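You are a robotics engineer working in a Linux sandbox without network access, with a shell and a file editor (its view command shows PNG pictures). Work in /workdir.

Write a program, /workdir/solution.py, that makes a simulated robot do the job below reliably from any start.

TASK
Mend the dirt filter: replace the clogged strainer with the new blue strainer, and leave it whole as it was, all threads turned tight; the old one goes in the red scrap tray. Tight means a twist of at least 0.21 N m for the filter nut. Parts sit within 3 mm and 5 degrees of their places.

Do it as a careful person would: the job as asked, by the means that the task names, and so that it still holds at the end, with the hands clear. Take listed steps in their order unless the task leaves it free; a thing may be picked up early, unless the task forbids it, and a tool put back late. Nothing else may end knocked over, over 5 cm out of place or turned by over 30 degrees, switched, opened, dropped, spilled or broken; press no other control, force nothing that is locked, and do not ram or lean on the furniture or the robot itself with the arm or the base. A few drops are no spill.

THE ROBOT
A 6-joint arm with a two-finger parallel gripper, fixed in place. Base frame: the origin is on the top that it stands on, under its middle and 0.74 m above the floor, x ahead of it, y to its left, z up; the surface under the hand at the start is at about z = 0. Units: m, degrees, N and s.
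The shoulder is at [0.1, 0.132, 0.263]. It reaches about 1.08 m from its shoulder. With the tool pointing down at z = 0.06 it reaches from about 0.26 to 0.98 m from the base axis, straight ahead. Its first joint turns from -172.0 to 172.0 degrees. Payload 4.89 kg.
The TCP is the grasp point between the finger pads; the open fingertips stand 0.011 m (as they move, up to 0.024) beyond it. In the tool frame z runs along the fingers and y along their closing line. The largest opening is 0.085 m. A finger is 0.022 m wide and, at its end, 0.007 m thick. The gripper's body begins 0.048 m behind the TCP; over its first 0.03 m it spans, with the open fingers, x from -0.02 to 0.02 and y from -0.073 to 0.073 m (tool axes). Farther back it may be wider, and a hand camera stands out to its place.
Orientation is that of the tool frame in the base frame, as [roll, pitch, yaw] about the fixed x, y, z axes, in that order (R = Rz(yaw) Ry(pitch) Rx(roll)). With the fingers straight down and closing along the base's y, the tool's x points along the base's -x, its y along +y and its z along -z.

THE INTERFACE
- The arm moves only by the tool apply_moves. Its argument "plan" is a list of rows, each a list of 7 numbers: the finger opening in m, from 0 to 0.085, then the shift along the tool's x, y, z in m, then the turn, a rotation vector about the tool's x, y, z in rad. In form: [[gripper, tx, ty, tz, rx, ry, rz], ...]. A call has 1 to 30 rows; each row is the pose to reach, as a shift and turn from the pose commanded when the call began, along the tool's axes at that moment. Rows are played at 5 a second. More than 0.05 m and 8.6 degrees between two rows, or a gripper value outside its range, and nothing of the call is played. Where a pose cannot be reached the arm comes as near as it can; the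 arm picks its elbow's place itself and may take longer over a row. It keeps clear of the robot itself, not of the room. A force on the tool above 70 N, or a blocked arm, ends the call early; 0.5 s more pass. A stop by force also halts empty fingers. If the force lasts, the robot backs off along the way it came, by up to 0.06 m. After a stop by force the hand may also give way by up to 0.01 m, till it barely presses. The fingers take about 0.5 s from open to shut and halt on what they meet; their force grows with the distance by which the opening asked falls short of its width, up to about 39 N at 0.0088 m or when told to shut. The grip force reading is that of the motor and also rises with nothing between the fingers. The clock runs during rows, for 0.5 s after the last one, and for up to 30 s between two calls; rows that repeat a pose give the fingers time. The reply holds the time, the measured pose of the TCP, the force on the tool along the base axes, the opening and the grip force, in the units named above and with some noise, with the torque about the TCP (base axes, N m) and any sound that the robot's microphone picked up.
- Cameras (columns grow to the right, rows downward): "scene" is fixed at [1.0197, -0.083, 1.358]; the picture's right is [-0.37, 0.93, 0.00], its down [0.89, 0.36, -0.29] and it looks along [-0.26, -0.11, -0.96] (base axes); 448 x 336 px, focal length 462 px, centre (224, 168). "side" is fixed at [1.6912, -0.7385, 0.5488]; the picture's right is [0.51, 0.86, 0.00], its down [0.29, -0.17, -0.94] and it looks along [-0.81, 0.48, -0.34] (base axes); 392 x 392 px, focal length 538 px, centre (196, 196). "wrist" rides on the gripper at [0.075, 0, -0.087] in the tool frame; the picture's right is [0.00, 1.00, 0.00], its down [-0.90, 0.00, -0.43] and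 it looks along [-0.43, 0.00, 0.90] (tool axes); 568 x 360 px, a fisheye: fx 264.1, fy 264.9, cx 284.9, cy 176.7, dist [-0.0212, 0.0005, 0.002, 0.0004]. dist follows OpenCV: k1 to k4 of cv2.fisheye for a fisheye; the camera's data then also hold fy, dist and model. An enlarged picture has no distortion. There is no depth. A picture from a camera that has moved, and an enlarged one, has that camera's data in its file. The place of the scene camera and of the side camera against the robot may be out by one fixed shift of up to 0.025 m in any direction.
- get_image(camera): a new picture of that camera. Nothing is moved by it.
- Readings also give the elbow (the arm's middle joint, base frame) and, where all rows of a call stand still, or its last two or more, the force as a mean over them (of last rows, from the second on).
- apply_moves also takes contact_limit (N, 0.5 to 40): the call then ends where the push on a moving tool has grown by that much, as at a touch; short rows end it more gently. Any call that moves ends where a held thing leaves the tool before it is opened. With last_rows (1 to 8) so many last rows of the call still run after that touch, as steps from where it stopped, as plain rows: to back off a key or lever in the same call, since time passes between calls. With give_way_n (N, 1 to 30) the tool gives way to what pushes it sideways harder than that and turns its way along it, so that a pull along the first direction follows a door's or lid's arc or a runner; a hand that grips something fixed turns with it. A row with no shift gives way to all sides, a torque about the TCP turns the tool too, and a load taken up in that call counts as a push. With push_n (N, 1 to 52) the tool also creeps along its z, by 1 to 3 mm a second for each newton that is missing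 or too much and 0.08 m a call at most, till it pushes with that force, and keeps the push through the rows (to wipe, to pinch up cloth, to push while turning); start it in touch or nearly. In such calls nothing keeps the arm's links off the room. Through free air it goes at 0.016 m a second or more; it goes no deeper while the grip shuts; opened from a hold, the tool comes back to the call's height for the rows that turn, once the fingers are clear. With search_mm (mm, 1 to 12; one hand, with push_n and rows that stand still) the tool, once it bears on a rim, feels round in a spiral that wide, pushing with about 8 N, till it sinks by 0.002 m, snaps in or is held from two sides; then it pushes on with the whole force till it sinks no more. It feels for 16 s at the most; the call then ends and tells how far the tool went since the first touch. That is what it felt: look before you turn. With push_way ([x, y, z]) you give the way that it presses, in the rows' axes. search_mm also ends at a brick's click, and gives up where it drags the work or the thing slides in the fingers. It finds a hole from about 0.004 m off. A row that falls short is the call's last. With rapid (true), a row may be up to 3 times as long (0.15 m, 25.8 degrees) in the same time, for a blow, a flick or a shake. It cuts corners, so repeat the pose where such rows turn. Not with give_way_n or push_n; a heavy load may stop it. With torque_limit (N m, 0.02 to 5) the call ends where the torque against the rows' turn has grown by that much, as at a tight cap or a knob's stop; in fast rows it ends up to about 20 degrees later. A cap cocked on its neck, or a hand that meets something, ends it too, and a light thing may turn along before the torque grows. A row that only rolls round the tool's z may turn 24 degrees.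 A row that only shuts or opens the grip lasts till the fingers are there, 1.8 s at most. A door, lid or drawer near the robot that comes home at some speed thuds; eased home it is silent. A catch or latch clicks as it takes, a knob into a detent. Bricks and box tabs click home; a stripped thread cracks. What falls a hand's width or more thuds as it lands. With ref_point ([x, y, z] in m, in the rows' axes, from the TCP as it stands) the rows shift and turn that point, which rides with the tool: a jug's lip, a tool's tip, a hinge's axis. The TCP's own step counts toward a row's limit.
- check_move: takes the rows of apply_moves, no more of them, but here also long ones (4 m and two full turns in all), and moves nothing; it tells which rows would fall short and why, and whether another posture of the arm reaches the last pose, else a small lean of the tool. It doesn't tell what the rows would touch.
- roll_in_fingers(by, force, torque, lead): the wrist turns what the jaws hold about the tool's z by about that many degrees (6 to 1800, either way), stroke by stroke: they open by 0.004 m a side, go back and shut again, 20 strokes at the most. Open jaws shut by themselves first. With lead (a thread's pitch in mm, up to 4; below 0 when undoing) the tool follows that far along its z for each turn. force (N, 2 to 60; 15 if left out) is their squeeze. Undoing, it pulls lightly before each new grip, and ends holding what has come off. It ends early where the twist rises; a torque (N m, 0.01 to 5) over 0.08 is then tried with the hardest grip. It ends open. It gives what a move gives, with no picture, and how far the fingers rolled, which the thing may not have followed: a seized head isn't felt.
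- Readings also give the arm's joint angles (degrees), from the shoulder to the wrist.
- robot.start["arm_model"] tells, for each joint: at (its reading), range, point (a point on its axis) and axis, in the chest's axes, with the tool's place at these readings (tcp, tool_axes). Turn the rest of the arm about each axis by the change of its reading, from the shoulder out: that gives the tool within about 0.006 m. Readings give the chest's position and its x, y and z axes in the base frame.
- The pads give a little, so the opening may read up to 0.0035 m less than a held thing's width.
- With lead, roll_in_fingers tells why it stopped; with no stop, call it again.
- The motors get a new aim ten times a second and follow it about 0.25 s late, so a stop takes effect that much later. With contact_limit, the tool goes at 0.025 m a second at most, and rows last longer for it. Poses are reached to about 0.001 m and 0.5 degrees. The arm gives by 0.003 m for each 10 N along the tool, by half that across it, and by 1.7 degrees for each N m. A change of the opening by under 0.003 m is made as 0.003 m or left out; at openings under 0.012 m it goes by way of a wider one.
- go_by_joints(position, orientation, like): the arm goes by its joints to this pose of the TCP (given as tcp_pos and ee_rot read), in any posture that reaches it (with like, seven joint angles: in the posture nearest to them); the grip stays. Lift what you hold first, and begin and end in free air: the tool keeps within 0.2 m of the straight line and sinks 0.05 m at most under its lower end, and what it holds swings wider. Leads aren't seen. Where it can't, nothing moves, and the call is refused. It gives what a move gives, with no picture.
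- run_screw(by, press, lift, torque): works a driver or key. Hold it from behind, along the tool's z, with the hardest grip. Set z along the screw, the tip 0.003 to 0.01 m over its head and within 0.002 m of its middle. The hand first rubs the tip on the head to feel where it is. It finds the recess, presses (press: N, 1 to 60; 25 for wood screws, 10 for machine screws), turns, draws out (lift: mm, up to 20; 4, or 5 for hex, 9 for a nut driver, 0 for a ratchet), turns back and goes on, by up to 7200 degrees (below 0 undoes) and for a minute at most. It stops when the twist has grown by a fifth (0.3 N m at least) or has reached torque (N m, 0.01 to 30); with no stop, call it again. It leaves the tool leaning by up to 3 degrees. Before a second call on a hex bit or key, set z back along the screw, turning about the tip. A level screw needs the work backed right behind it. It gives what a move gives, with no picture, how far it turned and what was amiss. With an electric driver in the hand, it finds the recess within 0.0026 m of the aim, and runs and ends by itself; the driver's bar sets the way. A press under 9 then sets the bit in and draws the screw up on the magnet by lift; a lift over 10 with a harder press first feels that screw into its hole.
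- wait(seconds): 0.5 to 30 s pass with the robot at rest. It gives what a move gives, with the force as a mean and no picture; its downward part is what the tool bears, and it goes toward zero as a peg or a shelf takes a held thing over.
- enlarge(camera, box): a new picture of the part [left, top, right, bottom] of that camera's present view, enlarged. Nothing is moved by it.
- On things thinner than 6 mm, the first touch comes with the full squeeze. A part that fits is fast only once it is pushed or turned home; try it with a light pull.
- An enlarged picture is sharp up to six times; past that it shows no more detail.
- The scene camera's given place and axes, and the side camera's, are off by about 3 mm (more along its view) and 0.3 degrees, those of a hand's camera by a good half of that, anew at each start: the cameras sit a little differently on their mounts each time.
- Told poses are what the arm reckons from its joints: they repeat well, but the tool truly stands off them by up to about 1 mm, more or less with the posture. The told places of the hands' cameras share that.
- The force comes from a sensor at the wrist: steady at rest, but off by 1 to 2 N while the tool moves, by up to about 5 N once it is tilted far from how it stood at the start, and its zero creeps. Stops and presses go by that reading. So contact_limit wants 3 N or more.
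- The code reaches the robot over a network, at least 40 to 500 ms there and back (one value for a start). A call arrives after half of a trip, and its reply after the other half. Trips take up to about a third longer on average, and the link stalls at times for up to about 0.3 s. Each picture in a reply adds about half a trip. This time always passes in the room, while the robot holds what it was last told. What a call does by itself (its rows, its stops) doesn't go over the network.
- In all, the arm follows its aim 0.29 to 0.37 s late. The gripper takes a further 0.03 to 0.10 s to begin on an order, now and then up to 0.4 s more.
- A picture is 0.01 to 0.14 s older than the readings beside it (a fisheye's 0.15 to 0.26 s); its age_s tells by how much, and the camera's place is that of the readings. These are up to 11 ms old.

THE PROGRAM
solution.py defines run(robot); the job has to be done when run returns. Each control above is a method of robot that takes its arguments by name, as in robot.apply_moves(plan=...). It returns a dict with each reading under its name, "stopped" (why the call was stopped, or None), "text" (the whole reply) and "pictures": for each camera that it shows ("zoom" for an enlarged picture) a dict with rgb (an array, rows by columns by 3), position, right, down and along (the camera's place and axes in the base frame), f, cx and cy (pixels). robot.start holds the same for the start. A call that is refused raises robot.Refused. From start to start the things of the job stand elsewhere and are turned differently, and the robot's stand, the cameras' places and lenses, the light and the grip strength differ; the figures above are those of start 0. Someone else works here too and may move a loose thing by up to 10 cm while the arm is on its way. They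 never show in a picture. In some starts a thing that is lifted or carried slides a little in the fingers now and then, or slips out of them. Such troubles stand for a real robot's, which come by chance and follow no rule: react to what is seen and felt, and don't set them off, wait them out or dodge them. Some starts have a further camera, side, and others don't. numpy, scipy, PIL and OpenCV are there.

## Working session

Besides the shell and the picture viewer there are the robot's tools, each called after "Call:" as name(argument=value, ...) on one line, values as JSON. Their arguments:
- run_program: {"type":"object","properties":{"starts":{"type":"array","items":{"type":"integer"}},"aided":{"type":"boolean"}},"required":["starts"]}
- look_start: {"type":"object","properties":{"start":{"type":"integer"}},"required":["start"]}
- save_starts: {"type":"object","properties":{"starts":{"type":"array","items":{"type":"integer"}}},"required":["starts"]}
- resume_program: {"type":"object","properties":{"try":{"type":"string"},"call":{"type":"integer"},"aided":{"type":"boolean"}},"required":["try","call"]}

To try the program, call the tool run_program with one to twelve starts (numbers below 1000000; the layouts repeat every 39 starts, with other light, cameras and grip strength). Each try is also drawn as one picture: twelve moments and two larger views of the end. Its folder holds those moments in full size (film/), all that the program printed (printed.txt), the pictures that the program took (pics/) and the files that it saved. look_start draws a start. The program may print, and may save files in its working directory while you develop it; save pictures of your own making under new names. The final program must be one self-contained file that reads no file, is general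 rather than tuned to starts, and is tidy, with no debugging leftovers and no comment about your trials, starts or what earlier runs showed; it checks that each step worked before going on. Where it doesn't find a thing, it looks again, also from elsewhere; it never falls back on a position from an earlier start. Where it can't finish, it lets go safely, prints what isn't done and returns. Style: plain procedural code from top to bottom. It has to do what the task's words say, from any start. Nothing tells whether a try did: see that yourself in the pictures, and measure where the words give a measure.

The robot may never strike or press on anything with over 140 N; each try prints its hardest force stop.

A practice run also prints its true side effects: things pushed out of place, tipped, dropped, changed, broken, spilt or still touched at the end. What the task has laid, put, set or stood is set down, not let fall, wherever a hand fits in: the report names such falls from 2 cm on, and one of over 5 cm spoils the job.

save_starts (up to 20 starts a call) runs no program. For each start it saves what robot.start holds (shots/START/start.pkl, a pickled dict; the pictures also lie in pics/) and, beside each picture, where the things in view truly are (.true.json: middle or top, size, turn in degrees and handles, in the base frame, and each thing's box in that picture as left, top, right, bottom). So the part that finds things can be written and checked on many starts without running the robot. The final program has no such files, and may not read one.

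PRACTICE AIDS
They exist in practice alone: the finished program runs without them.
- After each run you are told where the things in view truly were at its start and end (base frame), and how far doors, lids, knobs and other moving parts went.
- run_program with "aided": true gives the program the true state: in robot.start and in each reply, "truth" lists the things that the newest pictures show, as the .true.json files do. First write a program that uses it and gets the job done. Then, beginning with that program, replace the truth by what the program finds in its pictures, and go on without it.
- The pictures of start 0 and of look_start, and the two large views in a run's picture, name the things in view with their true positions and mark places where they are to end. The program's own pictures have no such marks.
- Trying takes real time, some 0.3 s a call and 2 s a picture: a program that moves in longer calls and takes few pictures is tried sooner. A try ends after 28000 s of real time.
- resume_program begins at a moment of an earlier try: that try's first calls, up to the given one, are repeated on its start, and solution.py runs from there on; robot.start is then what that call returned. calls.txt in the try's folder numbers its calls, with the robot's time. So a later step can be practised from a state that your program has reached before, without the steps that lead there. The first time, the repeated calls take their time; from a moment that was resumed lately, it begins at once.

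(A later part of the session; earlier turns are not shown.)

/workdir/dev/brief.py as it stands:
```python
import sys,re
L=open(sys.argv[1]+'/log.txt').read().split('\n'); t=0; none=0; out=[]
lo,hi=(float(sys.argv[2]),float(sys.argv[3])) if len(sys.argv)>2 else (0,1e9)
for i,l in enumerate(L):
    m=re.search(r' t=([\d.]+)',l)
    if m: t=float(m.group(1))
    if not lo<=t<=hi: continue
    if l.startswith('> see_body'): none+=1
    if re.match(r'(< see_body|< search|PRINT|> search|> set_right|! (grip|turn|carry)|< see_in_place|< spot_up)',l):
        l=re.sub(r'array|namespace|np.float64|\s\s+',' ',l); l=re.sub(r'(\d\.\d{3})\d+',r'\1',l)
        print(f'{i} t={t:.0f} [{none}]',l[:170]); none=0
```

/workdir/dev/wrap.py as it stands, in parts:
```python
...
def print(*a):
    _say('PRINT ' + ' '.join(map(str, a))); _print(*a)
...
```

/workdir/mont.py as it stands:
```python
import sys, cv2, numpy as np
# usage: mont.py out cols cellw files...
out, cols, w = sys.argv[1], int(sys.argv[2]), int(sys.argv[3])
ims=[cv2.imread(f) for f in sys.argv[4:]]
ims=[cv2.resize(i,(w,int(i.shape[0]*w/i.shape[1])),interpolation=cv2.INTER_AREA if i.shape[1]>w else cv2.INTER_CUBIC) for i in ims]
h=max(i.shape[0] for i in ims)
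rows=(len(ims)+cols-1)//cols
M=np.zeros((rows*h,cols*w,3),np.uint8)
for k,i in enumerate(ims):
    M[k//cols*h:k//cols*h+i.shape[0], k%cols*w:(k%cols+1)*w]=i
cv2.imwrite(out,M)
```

```bash
cd /workdir && n=$(grep -n "PRINT the nut slipped" runs/016_start45/log.txt | head -1 | cut -d: -f1); sed -n "$((n-14)),$((n+62))p" runs/016_start45/log.txt | cut -c1-250
```

```text
    ring (array([0.7561, 0.0579, 0.0162]), array([ 0., -0.]), 1.0)
< see_in_place [0.7561 0.0579 0.0002] 
< locate [0.7561 0.0579 0.0002] 
> pick_up ['nut', array([0.7561, 0.0579, 0.0002])]
  #259 t=419.2 n=2 p=[0.7568, 0.0576, 0.0459] r=[-179.8, 0.0, 179.9] j7=-6.2 F=[-0.1, 0.3, -0.6] Tz=0.01 g=0.0549 ff=0.1 
  #260 t=421.2 n=5 p=[0.7567, 0.0575, 0.0257] r=[-179.8, 0.0, 179.9] j7=-6.2 F=[-0.6, -0.4, -0.3] Tz=0.02 g=0.0549 ff=0.0 
  #261 t=422.7 n=1 p=[0.7566, 0.0575, 0.0255] r=[-179.8, 0.0, 179.9] j7=-6.2 F=[-0.8, -0.56, -0.07] Tz=0.02 g=0.0297 ff=21.7 
> start_nut ['nut']
> present_to_stud ['nut', -160.0]
> carry [array([0.6056, 0.0008])]
  #262 t=425.1 n=6 p=[0.7564, 0.0575, 0.17] r=[-179.8, 0.2, 179.9] j7=-6.2 F=[0.2, -0.8, -1.4] Tz=0.0 g=0.0243 ff=0.1 ['heard: thud', 'stopped in row 6: the held thing left the tool; the commanded pose is now the measured one']
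! carry: Mishap the nut slipped out of the fingers
! present_to_stud: Mishap the nut slipped out of the fingers
! start_nut: Mishap the nut slipped out of the fingers
PRINT the nut slipped out of the fingers; trying again
> back_off []
  #263 t=426.5 n=2 p=[0.7559, 0.0576, 0.2097] r=[-179.8, 0.2, 179.9] j7=-6.2 F=[0.0, -0.4, -0.9] Tz=0.0 g=0.0243 ff=0.0 
> locate ['nut']
> see_in_place ['nut']
  #264 check every row is in reach
  #265 t=428.5 n=3 p=[0.7562, 0.0576, 0.105] r=[-179.8, 0.1, 179.9] j7=-6.2 F=[0.1, -0.2, -0.9] Tz=0.01 g=0.0555 ff=0.0 
  #267 enlarge {'camera': 'wrist', 'box': [237, 114, 331, 208]} [('filter nut', [0.852, -0.033, 0.008], 180)]
    ring None
> search ['nut']
  #268 t=433.0 n=7 p=[0.7563, 0.0576, 0.3599] r=[-179.8, 0.2, 179.9] j7=-6.2 F=[0.6, 0.1, -1.2] Tz=0.0 g=0.0555 ff=0.1 
  #269 t=435.4 n=7 p=[0.4861, -0.0001, 0.3606] r=[179.7, 0.0, 179.9] j7=-18.5 F=[-0.4, -0.7, -0.2] Tz=0.0 g=0.0852 ff=0.0 
  #271 get_image {'camera': 'wrist'} 
> see_body ['nut', array([ 0.8402, -0.0314,  0.0155])]
  #272 t=440.2 n=9 p=[0.8399, -0.0309, 0.359] r=[-179.8, -0.1, 178.1] j7=-10.2 F=[-0.1, 0.3, -1.2] Tz=0.01 g=0.0852 ff=0.0 
  #274 enlarge {'camera': 'wrist', 'box': [245, 63, 325, 143]} 
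  #275 t=444.6 n=4 p=[0.8352, -0.1808, 0.3592] r=[179.8, -0.2, 168.1] j7=-10.9 F=[0.4, 0.2, 0.0] Tz=0.02 g=0.0852 ff=0.1 
  #277 enlarge {'camera': 'wrist', 'box': [333, 54, 408, 129]} 
  #278 t=451.4 n=8 p=[0.847, 0.1177, 0.3601] r=[-179.8, 0.0, -172.2] j7=-8.9 F=[0.5, -0.8, 0.2] Tz=0.01 g=0.0852 ff=0.1 
  #280 enlarge {'camera': 'wrist', 'box': [161, 52, 236, 127]} 
< see_body namespace(middle=array([ 0.8504, -0.0342,  0.0043]), axis=array([0.3605, 0.285 , 0.8881]), quality=0.8878987431526184) 
< search namespace(middle=array([ 0.8504, -0.0342,  0.0043]), axis=array([0.3605, 0.285 , 0.8881]), quality=0.8878987431526184) 
> see_in_place ['nut']
  #281 check every row is in reach
  #282 t=457.5 n=4 p=[0.8506, -0.0348, 0.3597] r=[179.9, 0.0, -179.9] j7=-12.4 F=[0.9, -0.2, -1.0] Tz=0.0 g=0.0552 ff=0.0 
  #283 t=461.0 n=7 p=[0.8503, -0.0335, 0.1051] r=[180.0, 0.0, -179.9] j7=-12.3 F=[-0.3, 0.9, -0.7] Tz=0.01 g=0.0552 ff=0.1 
  #285 enlarge {'camera': 'wrist', 'box': [236, 114, 330, 208]} 
    ring (array([ 0.8432, -0.0329,  0.026 ]), array([-0.,  0.]), 0.63)
< see_in_place [ 0.8432 -0.0329  0.01  ] 
< locate [ 0.8432 -0.0329  0.01  ] 
> pick_up ['nut', array([ 0.8432, -0.0329,  0.01  ])]
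  #286 t=464.5 n=2 p=[0.844, -0.0322, 0.0558] r=[180.0, 0.0, -179.9] j7=-12.3 F=[0.2, -0.1, 0.1] Tz=0.01 g=0.0552 ff=0.0 
  #287 t=466.5 n=5 p=[0.8432, -0.0324, 0.0354] r=[180.0, 0.0, -179.9] j7=-12.3 F=[0.8, 0.4, -0.1] Tz=0.02 g=0.0552 ff=0.0 
  #288 t=468.0 n=1 p=[0.8433, -0.0323, 0.0353] r=[180.0, 0.0, -179.9] j7=-12.3 F=[0.72, 0.5, -0.21] Tz=0.01 g=0.0243 ff=0.1 
  #289 t=469.4 n=1 p=[0.8433, -0.0323, 0.0353] r=[180.0, 0.0, -179.9] j7=-12.3 F=[0.76, 0.5, -0.21] Tz=0.02 g=0.0552 ff=0.1 
! pick_up: Mishap the fingers did not close on the nut
PRINT the fingers did not close on the nut; trying again
> back_off []
  #290 t=471.6 n=6 p=[0.8434, -0.0326, 0.2104] r=[180.0, 0.0, -179.9] j7=-12.3 F=[0.2, -0.3, -0.5] Tz=0.0 g=0.0552 ff=0.0 
> locate ['nut']
> see_in_place ['nut']
  #291 check every row is in reach
  #292 t=473.6 n=3 p=[0.8429, -0.0329, 0.1052] r=[180.0, -0.1, -179.9] j7=-12.4 F=[-0.1, -0.6, -0.8] Tz=0.01 g=0.0552 ff=0.1 
  #294 enlarge {'camera': 'wrist', 'box': [235, 117, 333, 215]} 
    ring (array([ 0.8435, -0.0328,  0.0247]), array([-0.,  0.]), 0.61)
< see_in_place [ 0.8435 -0.0328  0.0087] 
< locate [ 0.8435 -0.0328  0.0087] 
> pick_up ['nut', array([ 0.8435, -0.0328,  0.0087])]
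  #295 t=477.1 n=2 p=[0.8436, -0.033, 0.0553] r=[180.0, 0.0, -179.9] j7=-12.3 F=[-1.0, 0.1, 0.2] Tz=0.01 g=0.0552 ff=0.1 
  #296 t=479.1 n=5 p=[0.8435, -0.033, 0.034] r=[180.0, 0.0, -179.9] j7=-12.3 F=[0.2, -0.3, -0.4] Tz=0.0 g=0.0552 ff=0.1 
  #297 t=480.5 n=1 p=[0.8434, -0.0329, 0.034] r=[180.0, 0.0, -179.9] j7=-12.3 F=[0.22, -0.18, -0.22] Tz=0.0 g=0.0243 ff=0.0 
  #298 t=481.9 n=1 p=[0.8435, -0.0329, 0.0339] r=[180.0, 0.0, -179.9] j7=-12.3 F=[0.24, -0.15, -0.2] Tz=0.0 g=0.0552 ff=0.1 
! pick_up: Mishap the fingers did not close on the nut
PRINT the fingers did not close on the nut; trying again
> back_off []
  #299 t=484.1 n=6 p=[0.8433, -0.0327, 0.2105] r=[180.0, 0.0, -179.9] j7=-12.3 F=[-0.9, 0.4, -0.8] Tz=0.0 g=0.0552 ff=0.1 
> locate ['nut']
> see_in_place ['nut']
  #300 check every row is in reach
  #301 t=486.1 n=3 p=[0.8437, -0.0328, 0.1045] r=[180.0, -0.1, -179.9] j7=-12.3 F=[0.1, -0.1, -0.9] Tz=0.01 g=0.0552 ff=0.0 
  #303 enlarge {'camera': 'wrist', 'box': [235, 116, 333, 214]} 
    ring (array([ 0.8437, -0.033 ,  0.0246]), array([-0.,  0.]), 0.63)
< see_in_place [ 0.8437 -0.033   0.0086] 
```

```bash
cd /workdir && cat > dev/qual.py <<'E'
import sys,glob,re,collections,numpy as np
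Q=collections.defaultdict(list)
for f in sorted(sum((glob.glob(f'/workdir/runs/{r}_*/log.txt') for r in sys.argv[1:]),[])):
    ctx=None; held=None
    for l in open(f):
        m=re.match(r"> (\w+) \[(?:'([^']*)')?",l)
        if m:
            if m.group(1) in('pick_up','undo_nut'): held=m.group(2) or 'nut'
            if m.group(1) in('see_in_place','spot_upright','is_seated','calibrate','check_grasp'): ctx=(m.group(1),m.group(2) or (held if m.group(1)=='check_grasp' else 'nut'))
        if l.startswith('    ring'):
            q=0 if 'None' in l else float(l.rsplit(',',1)[1].strip(' )\n'))
            z=0 if not q else float(re.findall(r'-?\d+\.\d*',l)[2])
            Q[ctx].append((q,f.split('/')[-2][9:],z))
for k,v in sorted(Q.items()):
    g=sorted(x for x in v if x[0]); print(k,len(v),'none',len(v)-len(g),'med',np.median([x[0] for x in g]) if g else None,' '.join(f'{q}/{s}/{z:.3f}' for q,s,z in g[:12]))
E
python3 dev/qual.py 016; ls runs/016_start15/pics | head; n=$(grep -n "> locate \['blue" runs/016_start51/log.txt | head -1 | cut -d: -f1); sed -n "$n,$((n+22))p" runs/016_start51/log.txt | cut -c1-200
```

```text
('calibrate', 'nut') 95 none 40 med 0.99 0.94/14/0.140 0.94/17/0.140 0.94/51/0.138 0.95/51/0.136 0.96/14/0.140 0.96/4/0.141 0.96/45/0.141 0.96/47/0.136 0.96/48/0.140 0.96/48/0.141 0.96/7/0.137 0.96/7/0.137
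('check_grasp', 'blue strainer') 10 none 0 med 0.895 0.84/4/0.189 0.87/7/0.191 0.89/41/0.190 0.89/45/0.191 0.89/48/0.190 0.9/17/0.190 0.92/10/0.191 0.94/16/0.185 0.94/47/0.189 0.96/14/0.190
('check_grasp', 'bowl') 21 none 0 med 0.93 0.9/41/0.212 0.9/7/0.210 0.92/10/0.212 0.92/16/0.212 0.92/45/0.211 0.92/47/0.212 0.92/48/0.212 0.92/7/0.210 0.93/17/0.211 0.93/4/0.211 0.93/41/0.211 0.94/14/0.211
('check_grasp', 'clogged strainer') 11 none 0 med 0.94 0.91/10/0.189 0.91/4/0.189 0.92/45/0.190 0.93/7/0.190 0.94/14/0.189 0.94/16/0.189 0.94/47/0.189 0.95/51/0.191 0.96/17/0.188 0.96/41/0.190 0.96/48/0.190
('check_grasp', 'nut') 19 none 0 med 0.94 0.91/14/0.160 0.91/16/0.159 0.91/16/0.159 0.93/14/0.160 0.94/4/0.159 0.94/4/0.159 0.94/45/0.161 0.94/47/0.159 0.94/47/0.160 0.94/48/0.160 0.96/10/0.160 0.96/48/0.161
('check_grasp', 'ring magnet') 21 none 0 med 0.93 0.87/51/0.155 0.92/16/0.156 0.92/41/0.155 0.92/7/0.156 0.93/10/0.156 0.93/14/0.155 0.93/14/0.155 0.93/41/0.155 0.93/47/0.155 0.93/47/0.155 0.93/7/0.153 0.94/10/0.155
('check_grasp', 'seal collar') 21 none 0 med 0.96 0.9/7/0.152 0.92/14/0.153 0.92/41/0.151 0.93/47/0.152 0.93/7/0.153 0.94/10/0.152 0.94/16/0.153 0.94/47/0.152 0.95/10/0.152 0.95/14/0.152 0.96/41/0.151 0.97/16/0.151
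('is_seated', 'blue strainer') 10 none 0 med 1.0 0.99/4/0.092 1.0/10/0.092 1.0/14/0.092 1.0/16/0.093 1.0/17/0.092 1.0/41/0.093 1.0/45/0.092 1.0/47/0.092 1.0/48/0.092 1.0/7/0.092
('is_seated', 'bowl') 10 none 0 med 0.99 0.96/10/0.114 0.96/48/0.114 0.97/41/0.115 0.99/14/0.114 0.99/16/0.115 0.99/17/0.115 0.99/4/0.114 0.99/47/0.114 1.0/45/0.114 1.0/7/0.114
('is_seated', 'nut') 9 none 0 med 0.98 0.96/17/0.141 0.97/10/0.139 0.97/47/0.140 0.98/41/0.140 0.98/48/0.140 0.98/7/0.140 0.99/4/0.139 1.0/14/0.140 1.0/16/0.140
('is_seated', 'ring magnet') 10 none 0 med 1.0 1.0/10/0.104 1.0/14/0.104 1.0/16/0.104 1.0/17/0.104 1.0/4/0.103 1.0/41/0.104 1.0/45/0.104 1.0/47/0.104 1.0/48/0.104 1.0/7/0.103
('is_seated', 'seal collar') 10 none 0 med 1.0 0.98/17/0.125 1.0/10/0.123 1.0/14/0.123 1.0/16/0.123 1.0/4/0.123 1.0/41/0.124 1.0/45/0.123 1.0/47/0.124 1.0/48/0.124 1.0/7/0.123
('see_in_place', 'blue strainer') 12 none 1 med 1.0 0.99/17/0.050 1.0/10/0.050 1.0/14/0.050 1.0/16/0.050 1.0/4/0.050 1.0/41/0.050 1.0/41/0.051 1.0/45/0.050 1.0/47/0.050 1.0/48/0.050 1.0/7/0.049
('see_in_place', 'bowl') 32 none 0 med 0.99 0.94/14/0.114 0.96/10/0.115 0.96/17/0.068 0.97/17/0.068 0.97/45/0.114 0.97/48/0.114 0.97/51/0.114 0.99/10/0.068 0.99/10/0.068 0.99/14/0.068 0.99/14/0.068 0.99/16/0.068
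('see_in_place', 'clogged strainer') 34 none 2 med 0.99 0.96/16/0.093 0.97/4/0.050 0.97/4/0.092 0.97/41/0.092 0.97/45/0.092 0.98/4/0.050 0.98/7/0.092 0.99/10/0.050 0.99/10/0.050 0.99/10/0.092 0.99/14/0.050 0.99/14/0.050
('see_in_place', 'nut') 35 none 5 med 1.0 0.61/45/0.025 0.62/45/0.025 0.62/51/0.022 0.63/45/0.025 0.63/45/0.025 0.63/45/0.026 0.64/45/0.024 0.65/45/0.024 0.99/41/0.015 1.0/10/0.015 1.0/10/0.015 1.0/14/0.017
('see_in_place', 'ring magnet') 36 none 1 med 1.0 0.98/10/0.104 1.0/10/0.012 1.0/10/0.013 1.0/14/0.012 1.0/14/0.012 1.0/14/0.104 1.0/16/0.012 1.0/16/0.012 1.0/16/0.104 1.0/17/0.012 1.0/17/0.012 1.0/17/0.104
('see_in_place', 'seal collar') 35 none 1 med 1.0 1.0/10/0.009 1.0/10/0.009 1.0/10/0.124 1.0/14/0.009 1.0/14/0.009 1.0/14/0.123 1.0/16/0.009 1.0/16/0.009 1.0/16/0.123 1.0/17/0.009 1.0/17/0.009 1.0/17/0.124
('spot_upright', 'blue strainer') 38 none 28 med 1.0 0.96/48/0.049 0.97/7/0.049 0.99/14/0.050 0.99/41/0.050 1.0/10/0.050 1.0/16/0.050 1.0/17/0.050 1.0/4/0.050 1.0/45/0.050 1.0/47/0.050
('spot_upright', 'nut') 14 none 2 med 0.975 0.66/15/0.141 0.94/4/0.138 0.95/14/0.141 0.97/10/0.138 0.97/17/0.142 0.97/45/0.143 0.98/41/0.140 0.99/16/0.144 0.99/47/0.136 0.99/48/0.139 0.99/51/0.131 0.99/7/0.137
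000_scene.json
000_scene.png
000_side.json
000_side.png
000_wrist.json
000_wrist.png
003_wrist.json
003_wrist.png
005_zoom.json
005_zoom.png
> locate ['blue strainer']
> search ['blue strainer']
> hint ['blue strainer']
  #333 get_image {'camera': 'scene'} 
< hint [ 0.4143 -0.7995  0.045 ] 
  #334 t=503.5 n=4 p=[0.5017, -0.7066, 0.3604] r=[-179.9, 0.0, 119.3] j7=-6.5 F=[0.8, -0.1, -1.0] Tz=0.0 g=0.0588 ff=0.0 
  #335 t=504.9 n=3 p=[0.3974, -0.7607, 0.36] r=[179.9, 0.0, 117.4] j7=-12.8 F=[0.6, -0.1, -0.6] Tz=-0.01 g=0.0847 ff=0.1 
  #337 get_image {'camera': 'wrist'} 
> spot_upright ['blue strainer', array([ 0.4143, -0.7995,  0.    ])]
  #339 enlarge {'camera': 'wrist', 'box': [289, 0, 349, 60]} 
    ring None
  #341 enlarge {'camera': 'wrist', 'box': [270, 0, 330, 60]} 
    ring None
  #343 enlarge {'camera': 'wrist', 'box': [212, 0, 272, 60]} 
    ring None
  #345 enlarge {'camera': 'wrist', 'box': [236, 0, 296, 60]} 
    ring None
  #346 t=514.7 n=5 p=[0.3137, -0.6036, 0.3601] r=[-179.9, 0.1, 117.5] j7=-16.5 F=[0.3, -1.0, -0.4] Tz=0.0 g=0.0847 ff=0.0 
  #348 get_image {'camera': 'wrist'} 
> spot_upright ['blue strainer', array([ 0.3131, -0.6041,  0.    ])]
  #350 enlarge {'camera': 'wrist', 'box': [361, 0, 421, 60]} 
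    ring None
  #352 enlarge {'camera': 'wrist', 'box': [221, 0, 281, 60]} 
```

```bash
cd /workdir && n=$(grep -n "> locate \['blue" runs/016_start41/log.txt | head -1 | cut -d: -f1); sed -n "$n,$((n+42))p" runs/016_start41/log.txt | cut -c1-220
```

```text
> locate ['blue strainer']
> search ['blue strainer']
> hint ['blue strainer']
  #172 get_image {'camera': 'scene'} 
< hint [0.3353 0.07   0.045 ] 
  #173 t=242.1 n=4 p=[0.8128, -0.3174, 0.3597] r=[-179.9, 0.0, 178.4] j7=-30.6 F=[0.3, -0.6, -0.7] Tz=-0.01 g=0.0596 ff=0.0 
  #174 t=246.2 n=16 p=[0.3512, 0.0744, 0.3599] r=[179.8, 0.2, -168.4] j7=-24.0 F=[0.9, -0.7, 0.1] Tz=0.0 g=0.0851 ff=0.1 
  #176 get_image {'camera': 'wrist'} 
> spot_upright ['blue strainer', array([0.3353, 0.07  , 0.    ])]
  #178 enlarge {'camera': 'wrist', 'box': [258, 76, 318, 136]} 
    ring (array([0.3514, 0.0817, 0.0498]), array([-0.,  0.]), 0.99)
< spot_upright [0.3514 0.0817 0.0038] 
< search namespace(middle=array([0.3514, 0.0817, 0.0268]), axis=array([0., 0., 1.])) 
> see_in_place ['blue strainer']
  #179 check every row is in reach
  #180 t=251.4 n=7 p=[0.3522, 0.0832, 0.1056] r=[179.8, 0.1, 178.7] j7=-9.1 F=[0.5, -0.4, 0.3] Tz=0.01 g=0.0592 ff=0.0 
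  #182 enlarge {'camera': 'wrist', 'box': [222, 117, 340, 235]} 
    ring (array([0.3508, 0.0816, 0.0503]), array([0., 0.]), 1.0)
< see_in_place [0.3508 0.0816 0.0043] 
< locate [0.3508 0.0816 0.0043] 
> pick_up ['blue strainer', array([0.3508, 0.0816, 0.0043])]
  #183 t=253.9 n=1 p=[0.3515, 0.0821, 0.0805] r=[179.8, 0.1, 178.7] j7=-9.4 F=[0.6, -0.1, 0.2] Tz=0.0 g=0.0592 ff=0.0 
  #184 t=255.4 n=6 p=[0.3519, 0.0821, 0.0689] r=[-180.0, 0.2, 178.7] j7=-9.3 F=[0.4, 0.2, 1.1] Tz=0.0 g=0.0596 ff=0.2 ["stopped in row 5: the force on the tool changed by as much as was asked; the commanded pose now lies
  #185 t=257.2 n=5 p=[0.3513, 0.082, 0.1906] r=[179.8, 0.2, 178.7] j7=-9.4 F=[0.3, -0.6, -1.0] Tz=0.0 g=0.0592 ff=0.1 
> set_right ['blue strainer']
> free_spot []
  #186 t=259.6 n=8 p=[0.6217, -0.0167, 0.299] r=[179.8, -0.2, 178.2] j7=-13.8 F=[0.4, -0.5, -0.6] Tz=-0.01 g=0.0851 ff=0.0 
  #188 get_image {'camera': 'wrist'} [('blue strainer', [0.346, 0.051, 0.027], 0)]
< free_spot [ 0.5867 -0.1883  0.    ] 
> grip_body ['blue strainer']
  #189 t=262.2 n=2 p=[0.6214, -0.0179, 0.36] r=[179.8, 0.0, 178.2] j7=-13.9 F=[0.7, -0.6, -0.4] Tz=0.0 g=0.0851 ff=0.1 
  #190 t=264.6 n=8 p=[0.3501, 0.0809, 0.3597] r=[180.0, -0.1, -166.9] j7=-23.9 F=[0.9, -0.8, -0.2] Tz=-0.01 g=0.0851 ff=0.1 
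> cheapest []
  #191 check every row is in reach
< cheapest namespace(cost=np.float64(11.029387683710869), target=array([0.354 , 0.076 , 0.0386]), axes=array([[ 0.433, -0.866, -0.25 ],
       [-0.75 , -0.5  ,  0.433],
       [-0.5  ,  0.   , -0.866]]), width=0.035, gap=0.0585) 
  #192 t=266.6 n=5 p=[0.351, 0.0815, 0.3598] r=[179.8, 0.0, -59.0] j7=-131.6 F=[0.6, -0.6, -0.3] Tz=-0.01 g=0.0851 ff=0.0 
  #193 t=268.2 n=4 p=[0.3541, 0.0761, 0.2098] r=[-180.0, 30.2, -60.0] j7=-150.5 F=[-0.3, -0.6, 0.9] Tz=-0.01 g=0.0583 ff=0.0 
  #194 t=275.0 n=30 p=[0.3535, 0.0757, 0.0636] r=[180.0, 30.0, -60.0] j7=-150.5 F=[-0.1, -0.5, 0.7] Tz=0.02 g=0.0583 ff=0.1 
  #195 t=276.8 n=5 p=[0.3543, 0.0751, 0.0384] r=[180.0, 30.0, -60.0] j7=-150.5 F=[0.9, -0.8, 0.5] Tz=0.05 g=0.0583 ff=0.1 
  #196 t=277.9 n=1 p=[0.3543, 0.0751, 0.0384] r=[-180.0, 29.9, -60.0] j7=-150.5 F=[0.54, -0.8, 0.6] Tz=0.03 g=0.0317 ff=1.9 
  #197 t=279.1 n=1 p=[0.3543, 0.0751, 0.0384] r=[-180.0, 29.9, -60.0] j7=-150.5 F=[0.57, -0.77, 0.59] Tz=0.04 g=0.0589 ff=0.1 
```

```bash
cd /workdir && ls runs/016_start51/pics | grep scene; python3 mont.py /tmp/m.png 2 900 runs/016_start15/pics/003_wrist.png runs/016_start15/pics/009_zoom.png runs/016_start51/pics/000_scene.png runs/016_start51/pics/333_scene.png
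```

```text
000_scene.json
000_scene.png
272_scene.json
272_scene.png
375_scene.json
375_scene.png[ WARN:0@0.021] global loadsave.cpp:275 findDecoder imread_('runs/016_start15/pics/009_zoom.png'): can't open/read file: check file path/integrity
[ WARN:0@0.026] global loadsave.cpp:275 findDecoder imread_('runs/016_start51/pics/333_scene.png'): can't open/read file: check file path/integrity
Traceback (most recent call last):
  File "/workdir/mont.py", line 5, in <module>
    ims=[cv2.resize(i,(w,int(i.shape[0]*w/i.shape[1])),interpolation=cv2.INTER_AREA if i.shape[1]>w else cv2.INTER_CUBIC) for i in ims]
                             ^^^^^^^
AttributeError: 'NoneType' object has no attribute 'shape'
```

View /tmp/m.png

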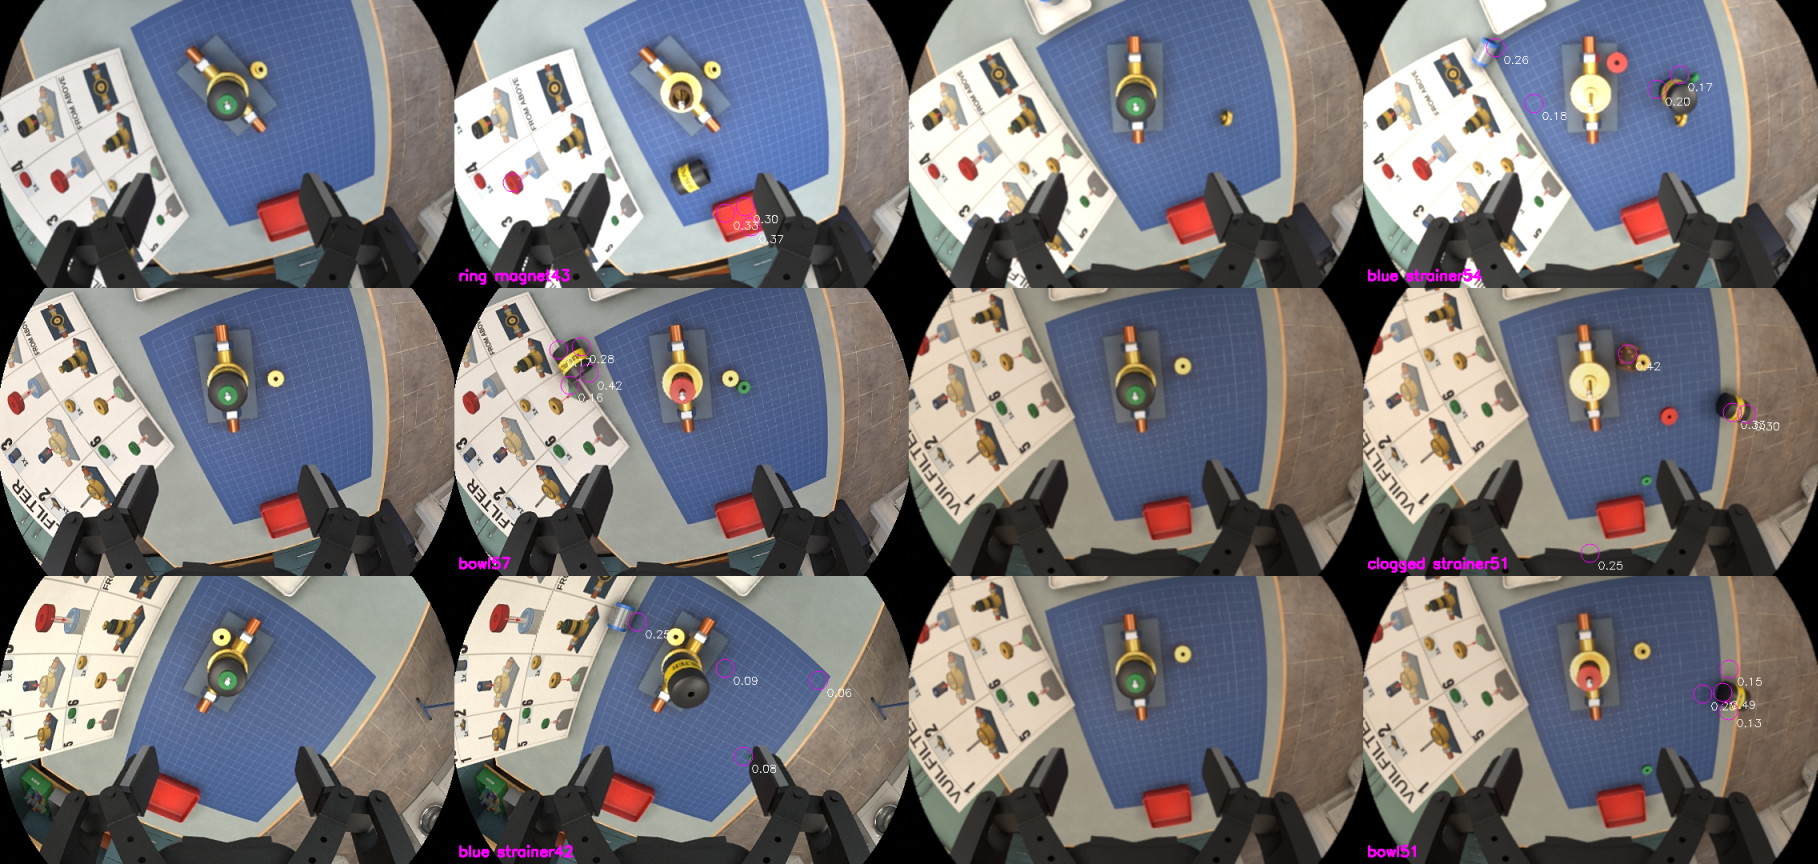

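```bash
cd /workdir && ls runs/016_start15/pics | grep png | head -8; python3 mont.py /tmp/m2.png 2 760 runs/016_start15/pics/003_wrist.png runs/016_start15/pics/000_scene.png runs/016_start51/pics/000_scene.png runs/016_start51/pics/375_scene.png
```

```text
000_scene.png
000_side.png
000_wrist.png
003_wrist.png
005_zoom.png
008_zoom.png
010_zoom.png
015_zoom.png
```

View /tmp/m2.png

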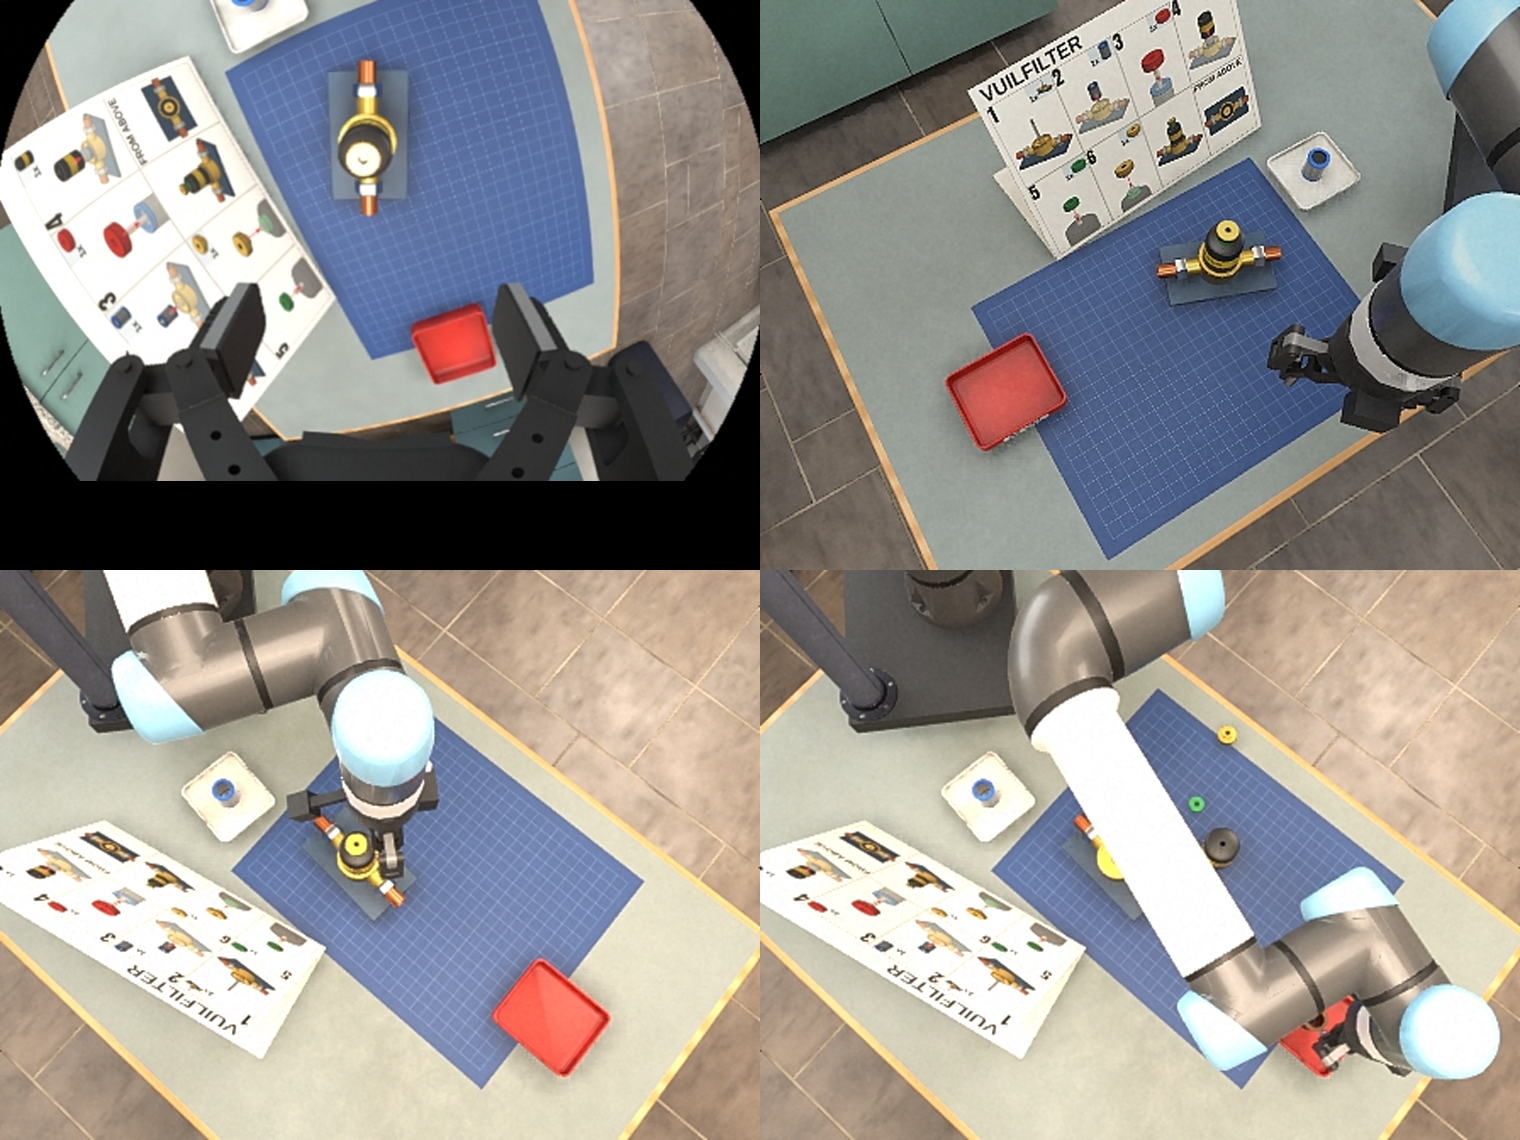

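```bash
cd /workdir && python3 - <<'E'
import cv2
im=cv2.imread('runs/016_start15/pics/003_wrist.png')[...,::-1]
print(im[112:128:3,262:282:4].reshape(-1,3).tolist())
E
python3 dev/qual.py 012 010 011 | cut -c1-150; for r in 51 7 41 47 48 10; do echo == $r; python3 dev/brief.py runs/016_start$r | grep -v "see_in_place\|spot_up\|< search" | cut -c1-130; done
```

```text
[[255, 255, 217], [255, 255, 242], [254, 254, 241], [255, 254, 241], [255, 255, 236], [255, 254, 240], [254, 254, 242], [255, 255, 248], [254, 254, 244], [255, 255, 242], [255, 255, 247], [255, 255, 240], [255, 255, 247], [255, 253, 228], [255, 255, 244], [255, 255, 250], [255, 255, 244], [168, 154, 120], [221, 216, 184], [255, 255, 246], [255, 255, 245], [255, 255, 250], [255, 255, 245], [255, 255, 246], [254, 254, 246], [209, 196, 172], [255, 255, 248], [254, 254, 248], [254, 254, 247], [255, 255, 240]]
== 51
72 t=120 [0] ! carry: Mishap the nut slipped out of the fingers
74 t=120 [0] PRINT the nut slipped out of the fingers; trying again
83 t=123 [0] > search ['nut']
94 t=141 [1] < see_body  (middle= ([ 0.385, -0.396, 0.010]), axis= ([0.333, 0.193, 0.922]), quality=0.866) 
113 t=157 [0] ! carry: Mishap the nut slipped out of the fingers
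115 t=157 [0] PRINT the nut slipped out of the fingers; trying again
124 t=160 [0] > search ['nut']
135 t=178 [1] < see_body  (middle= ([ 0.472, -0.279, 0.008]), axis= ([-0.400, -0.074, -0.913]), quality=0.867) 
143 t=186 [0] > search ['nut']
154 t=205 [1] < see_body  (middle= ([ 0.471 , -0.280, 0.002]), axis= ([0.263, 0.220, 0.939]), quality=0.834) 
158 t=205 [0] > set_right ['nut']
180 t=237 [0] ! turn_over_spot: Mishap the nut slipped out of the fingers
183 t=237 [0] PRINT the nut slipped out of the fingers; trying again
194 t=243 [0] > search ['nut']
205 t=262 [1] < see_body  (middle= ([ 0.472 , -0.271, 0.003]), axis= ([0.321, 0.001, 0.946]), quality=0.853) 
358 t=371 [0] ! carry: Mishap the clogged strainer slipped out of the fingers
360 t=371 [0] PRINT the clogged strainer slipped out of the fingers; trying again
369 t=374 [0] > search ['clogged strainer']
380 t=395 [1] < see_body  (middle= ([ 0.481, -0.515, 0.015]), axis= ([ 0.174, -0.984, 0.026]), quality=0.735) 
384 t=395 [0] > set_right ['clogged strainer']
425 t=447 [0] > search ['clogged strainer']
436 t=468 [1] < see_body  (middle= ([ 0.350, -0.646, 0.021]), axis= ([-0.003, -0.000, 1. ]), quality=0.839) 
476 t=500 [0] > search ['blue strainer']
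560 t=564 [0] PRINT Not done: putting on the blue strainer, and all that comes after it (the blue strainer was not found).
== 7
251 t=231 [0] > search ['blue strainer']
316 t=283 [0] ! carry: Mishap the ring magnet slipped out of the fingers
319 t=283 [0] PRINT the ring magnet slipped out of the fingers; trying again
327 t=286 [0] > search ['ring magnet']
338 t=304 [1] < see_body  (middle= ([0.052, 0.653, 0.006]), axis= ([-0.006, -0.52 , -0.854]), quality=0.793) 
342 t=304 [0] > set_right ['ring magnet']
492 t=430 [0] ! carry: Mishap the nut slipped out of the fingers
495 t=430 [0] PRINT the nut slipped out of the fingers; trying again
500 t=432 [0] > search ['nut']
511 t=446 [1] < see_body  (middle= ([-0.065, 0.578, 0.010]), axis= ([-0.453, 0.124, 0.882]), quality=0.855) 
515 t=446 [0] > set_right ['nut']
626 t=605 [0] PRINT Done: the blue strainer is in, the nut is tight and the clogged strainer is in the scrap tray.
== 41
252 t=239 [0] > search ['blue strainer']
275 t=257 [0] > set_right ['blue strainer']
294 t=279 [0] ! grip_body: Mishap the fingers did not close on the blue strainer
297 t=279 [0] PRINT the fingers did not close on the blue strainer; trying again
308 t=286 [0] > search ['blue strainer']
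319 t=303 [1] < see_body  (middle= ([0.370, 0.055, 0.024]), axis= ([ 0.151, 0.033, -0.987]), quality=0.609) 
369 t=344 [0] ! carry: Mishap the ring magnet slipped out of the fingers
372 t=344 [0] PRINT the ring magnet slipped out of the fingers; trying again
455 t=403 [0] ! carry: Mishap the seal collar slipped out of the fingers
458 t=403 [0] PRINT the seal collar slipped out of the fingers; trying again
585 t=563 [0] PRINT Done: the blue strainer is in, the nut is tight and the clogged strainer is in the scrap tray.
== 47
110 t=136 [0] ! carry: Mishap the seal collar slipped out of the fingers
112 t=136 [0] PRINT the seal collar slipped out of the fingers; trying again
121 t=138 [0] > search ['seal collar']
132 t=156 [1] < see_body  (middle= ([0.690, 0.048, 0.005]), axis= ([ 0.037, -0.021, -0.999]), quality=0.866) 
292 t=261 [0] > search ['blue strainer']
519 t=485 [0] PRINT Done: the blue strainer is in, the nut is tight and the clogged strainer is in the scrap tray.
== 48
251 t=254 [0] > search ['blue strainer']
320 t=312 [0] ! carry: Mishap the ring magnet slipped out of the fingers
323 t=312 [0] PRINT the ring magnet slipped out of the fingers; trying again
505 t=516 [0] PRINT Done: the blue strainer is in, the nut is tight and the clogged strainer is in the scrap tray.
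== 10
117 t=142 [0] PRINT the seal collar slipped out of the fingers; trying again
254 t=231 [0] > search ['blue strainer']
482 t=466 [0] PRINT Done: the blue strainer is in, the nut is tight and the clogged strainer is in the scrap tray.Traceback (most recent call last):
  File "/workdir/dev/qual.py", line 14, in <module>
    for k,v in sorted(Q.items()):
               ~~~~~~^^^^^^^^^^^
TypeError: '<' not supported between instances of 'tuple' and 'NoneType'
```

```bash
cd /workdir && sed -n 380,426p runs/016_start51/log.txt | cut -c1-200; echo; sed -n 158,183p runs/016_start51/log.txt | cut -c1-200
```

```text
  #267 enlarge {'camera': 'wrist', 'box': [168, 58, 228, 118]} 
< see_body namespace(middle=array([ 0.4813, -0.5154,  0.0154]), axis=array([ 0.1741, -0.9844,  0.0262]), quality=0.7350655198097229) 
< search namespace(middle=array([ 0.4813, -0.5154,  0.0154]), axis=array([ 0.1741, -0.9844,  0.0262]), quality=0.7350655198097229) 
> has_room ['clogged strainer', array([ 0.4813, -0.5154,  0.0154])]
< has_room False 
> set_right ['clogged strainer']
> free_spot []
  #268 t=402.1 n=8 p=[0.292, -0.5088, 0.3598] r=[-179.9, -0.2, 119.7] j7=-19.0 F=[0.9, -0.1, 0.4] Tz=0.0 g=0.0847 ff=0.2 
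  #269 t=403.3 n=2 p=[0.2915, -0.5092, 0.2993] r=[180.0, -0.3, 119.7] j7=-19.0 F=[-0.2, 0.0, 0.2] Tz=0.02 g=0.0847 ff=0.0 
  #271 get_image {'camera': 'wrist'} 
< free_spot [ 0.3322 -0.6363  0.    ] 
> grip_body ['clogged strainer']
  #272 t=406.0 n=2 p=[0.2917, -0.5087, 0.3607] r=[-179.9, -0.1, 119.7] j7=-19.0 F=[0.0, -0.6, -1.1] Tz=0.0 g=0.0847 ff=0.0 
  #273 t=408.6 n=5 p=[0.4807, -0.5159, 0.3604] r=[-179.8, 0.1, 132.9] j7=-15.2 F=[-0.2, -0.7, -0.2] Tz=0.0 g=0.0847 ff=0.1 
> cheapest []
  #274 check every row is in reach
< cheapest namespace(cost=np.float64(0.47959581935801787), target=array([ 0.4818, -0.5188,  0.028 ]), axes=array([[ 0.1682, -0.9847, -0.0451],
       [-0.9512, -0.1741,  0.2549],
       [-0.2588,  0.    , -0.9659]]), width=0.035, gap=0.0585) 
  #275 t=411.0 n=7 p=[0.4807, -0.5159, 0.3601] r=[179.9, 0.0, -82.1] j7=-160.3 F=[1.0, -0.3, -0.5] Tz=0.01 g=0.0847 ff=0.0 
  #276 t=413.5 n=4 p=[0.4822, -0.518, 0.2102] r=[-179.8, 14.9, -79.9] j7=-164.5 F=[-0.1, 0.3, 0.2] Tz=0.0 g=0.0588 ff=0.0 
  #277 t=420.3 n=30 p=[0.4822, -0.5182, 0.0627] r=[-179.9, 14.9, -79.9] j7=-164.5 F=[0.2, -0.2, 0.2] Tz=0.01 g=0.0588 ff=0.0 
  #278 t=422.5 n=7 p=[0.4825, -0.5186, 0.0286] r=[-179.9, 14.9, -79.9] j7=-164.5 F=[-0.1, -0.4, -0.2] Tz=0.0 g=0.0588 ff=0.0 
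  #279 t=423.9 n=1 p=[0.4825, -0.5186, 0.0286] r=[-179.8, 14.9, -79.9] j7=-164.6 F=[-0.36, -0.62, 0.01] Tz=-0.01 g=0.0357 ff=22.3 
> turn_over_spot ['clogged strainer', array([ 0.3322, -0.6363,  0.    ])]
  #280 t=426.3 n=8 p=[0.4821, -0.5184, 0.068] r=[-179.8, 14.9, -79.9] j7=-164.6 F=[-0.1, -0.7, -0.5] Tz=-0.02 g=0.0357 ff=21.9 
  #281 t=428.1 n=5 p=[0.4821, -0.5181, 0.1906] r=[-179.9, 14.9, -79.9] j7=-164.6 F=[0.4, -0.4, -0.7] Tz=0.01 g=0.0357 ff=22.5 
  #282 t=429.3 n=2 p=[0.4826, -0.5189, 0.1898] r=[-180.0, 0.1, -79.9] j7=-162.5 F=[0.1, -0.8, -0.5] Tz=-0.01 g=0.0357 ff=21.7 
  #283 t=431.5 n=7 p=[0.4825, -0.5186, 0.19] r=[-180.0, -0.1, 135.3] j7=-17.7 F=[0.3, -0.5, -0.5] Tz=0.01 g=0.0357 ff=22.0 
  #284 t=433.3 n=5 p=[0.3317, -0.6364, 0.1904] r=[-179.9, 0.2, 117.5] j7=-15.5 F=[0.8, 0.3, -0.9] Tz=0.0 g=0.0357 ff=22.4 
  #285 t=434.7 n=3 p=[0.3321, -0.6356, 0.1] r=[-179.9, 0.0, 117.5] j7=-15.5 F=[0.0, -0.4, -0.4] Tz=0.0 g=0.0357 ff=22.5 
> cheapest []
  #286 check every row is in reach
< cheapest namespace(cost=np.float64(0.28427852789764785), target=array([ 0.3412, -0.643 ,  0.0352]), axes=array([[-0.4841,  0.5363, -0.6914],
       [ 0.3076,  0.844 ,  0.4394],
       [ 0.8192,  0.    , -0.5736]])) 
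  #287 t=437.4 n=8 p=[0.3415, -0.6428, 0.0652] r=[179.6, -55.1, 147.7] j7=-22.3 F=[0.9, -0.8, -1.0] Tz=-0.03 g=0.0357 ff=22.0 
  #288 t=440.1 n=17 p=[0.3412, -0.6426, 0.0355] r=[179.7, -55.0, 147.6] j7=-22.2 F=[0.5, -0.7, 1.0] Tz=-0.02 g=0.0357 ff=22.0 ["stopped in row 10: the force on the tool changed by as much as was asked
  #289 t=441.4 n=1 p=[0.3412, -0.6426, 0.0354] r=[179.7, -55.0, 147.6] j7=-22.2 F=[0.46, -0.47, -0.02] Tz=-0.03 g=0.0528 ff=0.2 
  #290 t=443.4 n=6 p=[0.3417, -0.643, 0.1903] r=[179.7, -54.8, 147.6] j7=-22.3 F=[0.8, -0.3, -0.8] Tz=0.0 g=0.0528 ff=0.0 
> see_in_place ['clogged strainer']
  #291 check every row is in reach
  #292 t=446.0 n=8 p=[0.332, -0.6358, 0.1901] r=[180.0, 0.0, 119.7] j7=-17.7 F=[0.3, 0.8, 0.0] Tz=0.01 g=0.0595 ff=0.1 
  #293 t=447.4 n=3 p=[0.332, -0.636, 0.1045] r=[180.0, -0.1, 119.8] j7=-17.8 F=[0.6, -0.5, -0.2] Tz=0.01 g=0.0595 ff=0.1 
  #295 enlarge {'camera': 'wrist', 'box': [230, 127, 333, 230]} [('clogged strainer', [0.351, -0.645, 0.023], 0)]
    ring None
> search ['clogged strainer']

< has_room False 
> set_right ['nut']
> free_spot []
  #131 t=211.6 n=11 p=[0.291, -0.5092, 0.3595] r=[179.8, -0.2, 119.7] j7=-19.2 F=[0.7, 0.2, -0.3] Tz=-0.02 g=0.0851 ff=0.0 
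  #132 t=212.9 n=2 p=[0.291, -0.5085, 0.2996] r=[180.0, -0.2, 119.8] j7=-19.2 F=[0.3, -0.6, -0.1] Tz=0.0 g=0.0851 ff=0.1 
  #134 get_image {'camera': 'wrist'} 
< free_spot [ 0.4042 -0.3843  0.    ] 
> grip_body ['nut']
  #135 t=215.6 n=2 p=[0.291, -0.5084, 0.3602] r=[-179.9, 0.1, 119.8] j7=-19.2 F=[0.2, -0.5, -0.8] Tz=-0.01 g=0.0851 ff=0.0 
  #136 t=218.2 n=8 p=[0.471, -0.2799, 0.3594] r=[-179.8, -0.1, 149.2] j7=-18.9 F=[0.5, 0.0, -1.1] Tz=0.0 g=0.0851 ff=0.1 
> cheapest []
  #137 check every row is in reach
< cheapest namespace(cost=np.float64(1.3468943554434258), target=array([ 0.4645, -0.2804,  0.0134]), axes=array([[-0.866, -0.   ,  0.5  ],
       [-0.   ,  1.   ,  0.   ],
       [-0.5  ,  0.   , -0.866]]), width=0.031, gap=0.0533) 
  #138 t=220.4 n=6 p=[0.4645, -0.2805, 0.2095] r=[-179.8, 30.2, -179.9] j7=-61.0 F=[-0.5, 0.1, 0.1] Tz=0.03 g=0.0532 ff=0.0 
  #139 t=227.2 n=30 p=[0.4654, -0.2809, 0.0626] r=[-179.7, 30.2, 180.0] j7=-60.8 F=[-0.3, -0.6, 0.3] Tz=0.08 g=0.0532 ff=0.1 
  #140 t=230.0 n=10 p=[0.4648, -0.2805, 0.0232] r=[-179.9, 30.1, 180.0] j7=-60.8 F=[0.0, -0.2, 1.4] Tz=0.02 g=0.0532 ff=0.3 ["stopped in row 10: the force on the tool changed by as much as was asked; 
  #141 t=231.0 n=1 p=[0.4648, -0.2804, 0.0254] r=[-179.8, 30.1, 180.0] j7=-60.8 F=[0.0, 0.1, -0.6] Tz=0.01 g=0.0532 ff=0.1 
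  #142 t=233.1 n=1 p=[0.4648, -0.2806, 0.0257] r=[-179.9, 30.2, 180.0] j7=-60.9 F=[-0.3, -0.48, 2.03] Tz=0.08 g=0.0318 ff=37.4 
> turn_over_spot ['nut', array([ 0.4042, -0.3843,  0.    ])]
  #143 t=235.6 n=8 p=[0.4647, -0.2807, 0.0646] r=[-179.9, 30.1, 180.0] j7=-60.9 F=[0.0, -0.2, -1.4] Tz=0.03 g=0.0318 ff=37.1 
  #144 t=237.0 n=5 p=[0.4646, -0.2807, 0.1569] r=[-179.6, 30.3, 179.9] j7=-60.7 F=[0.3, 0.0, -0.9] Tz=0.02 g=0.0248 ff=0.1 ['stopped in row 4: the held thing left the tool; the commanded pose is now t
! turn_over_spot: Mishap the nut slipped out of the fingers
! set_right: Mishap the nut slipped out of the fingers
! locate: Mishap the nut slipped out of the fingers
```

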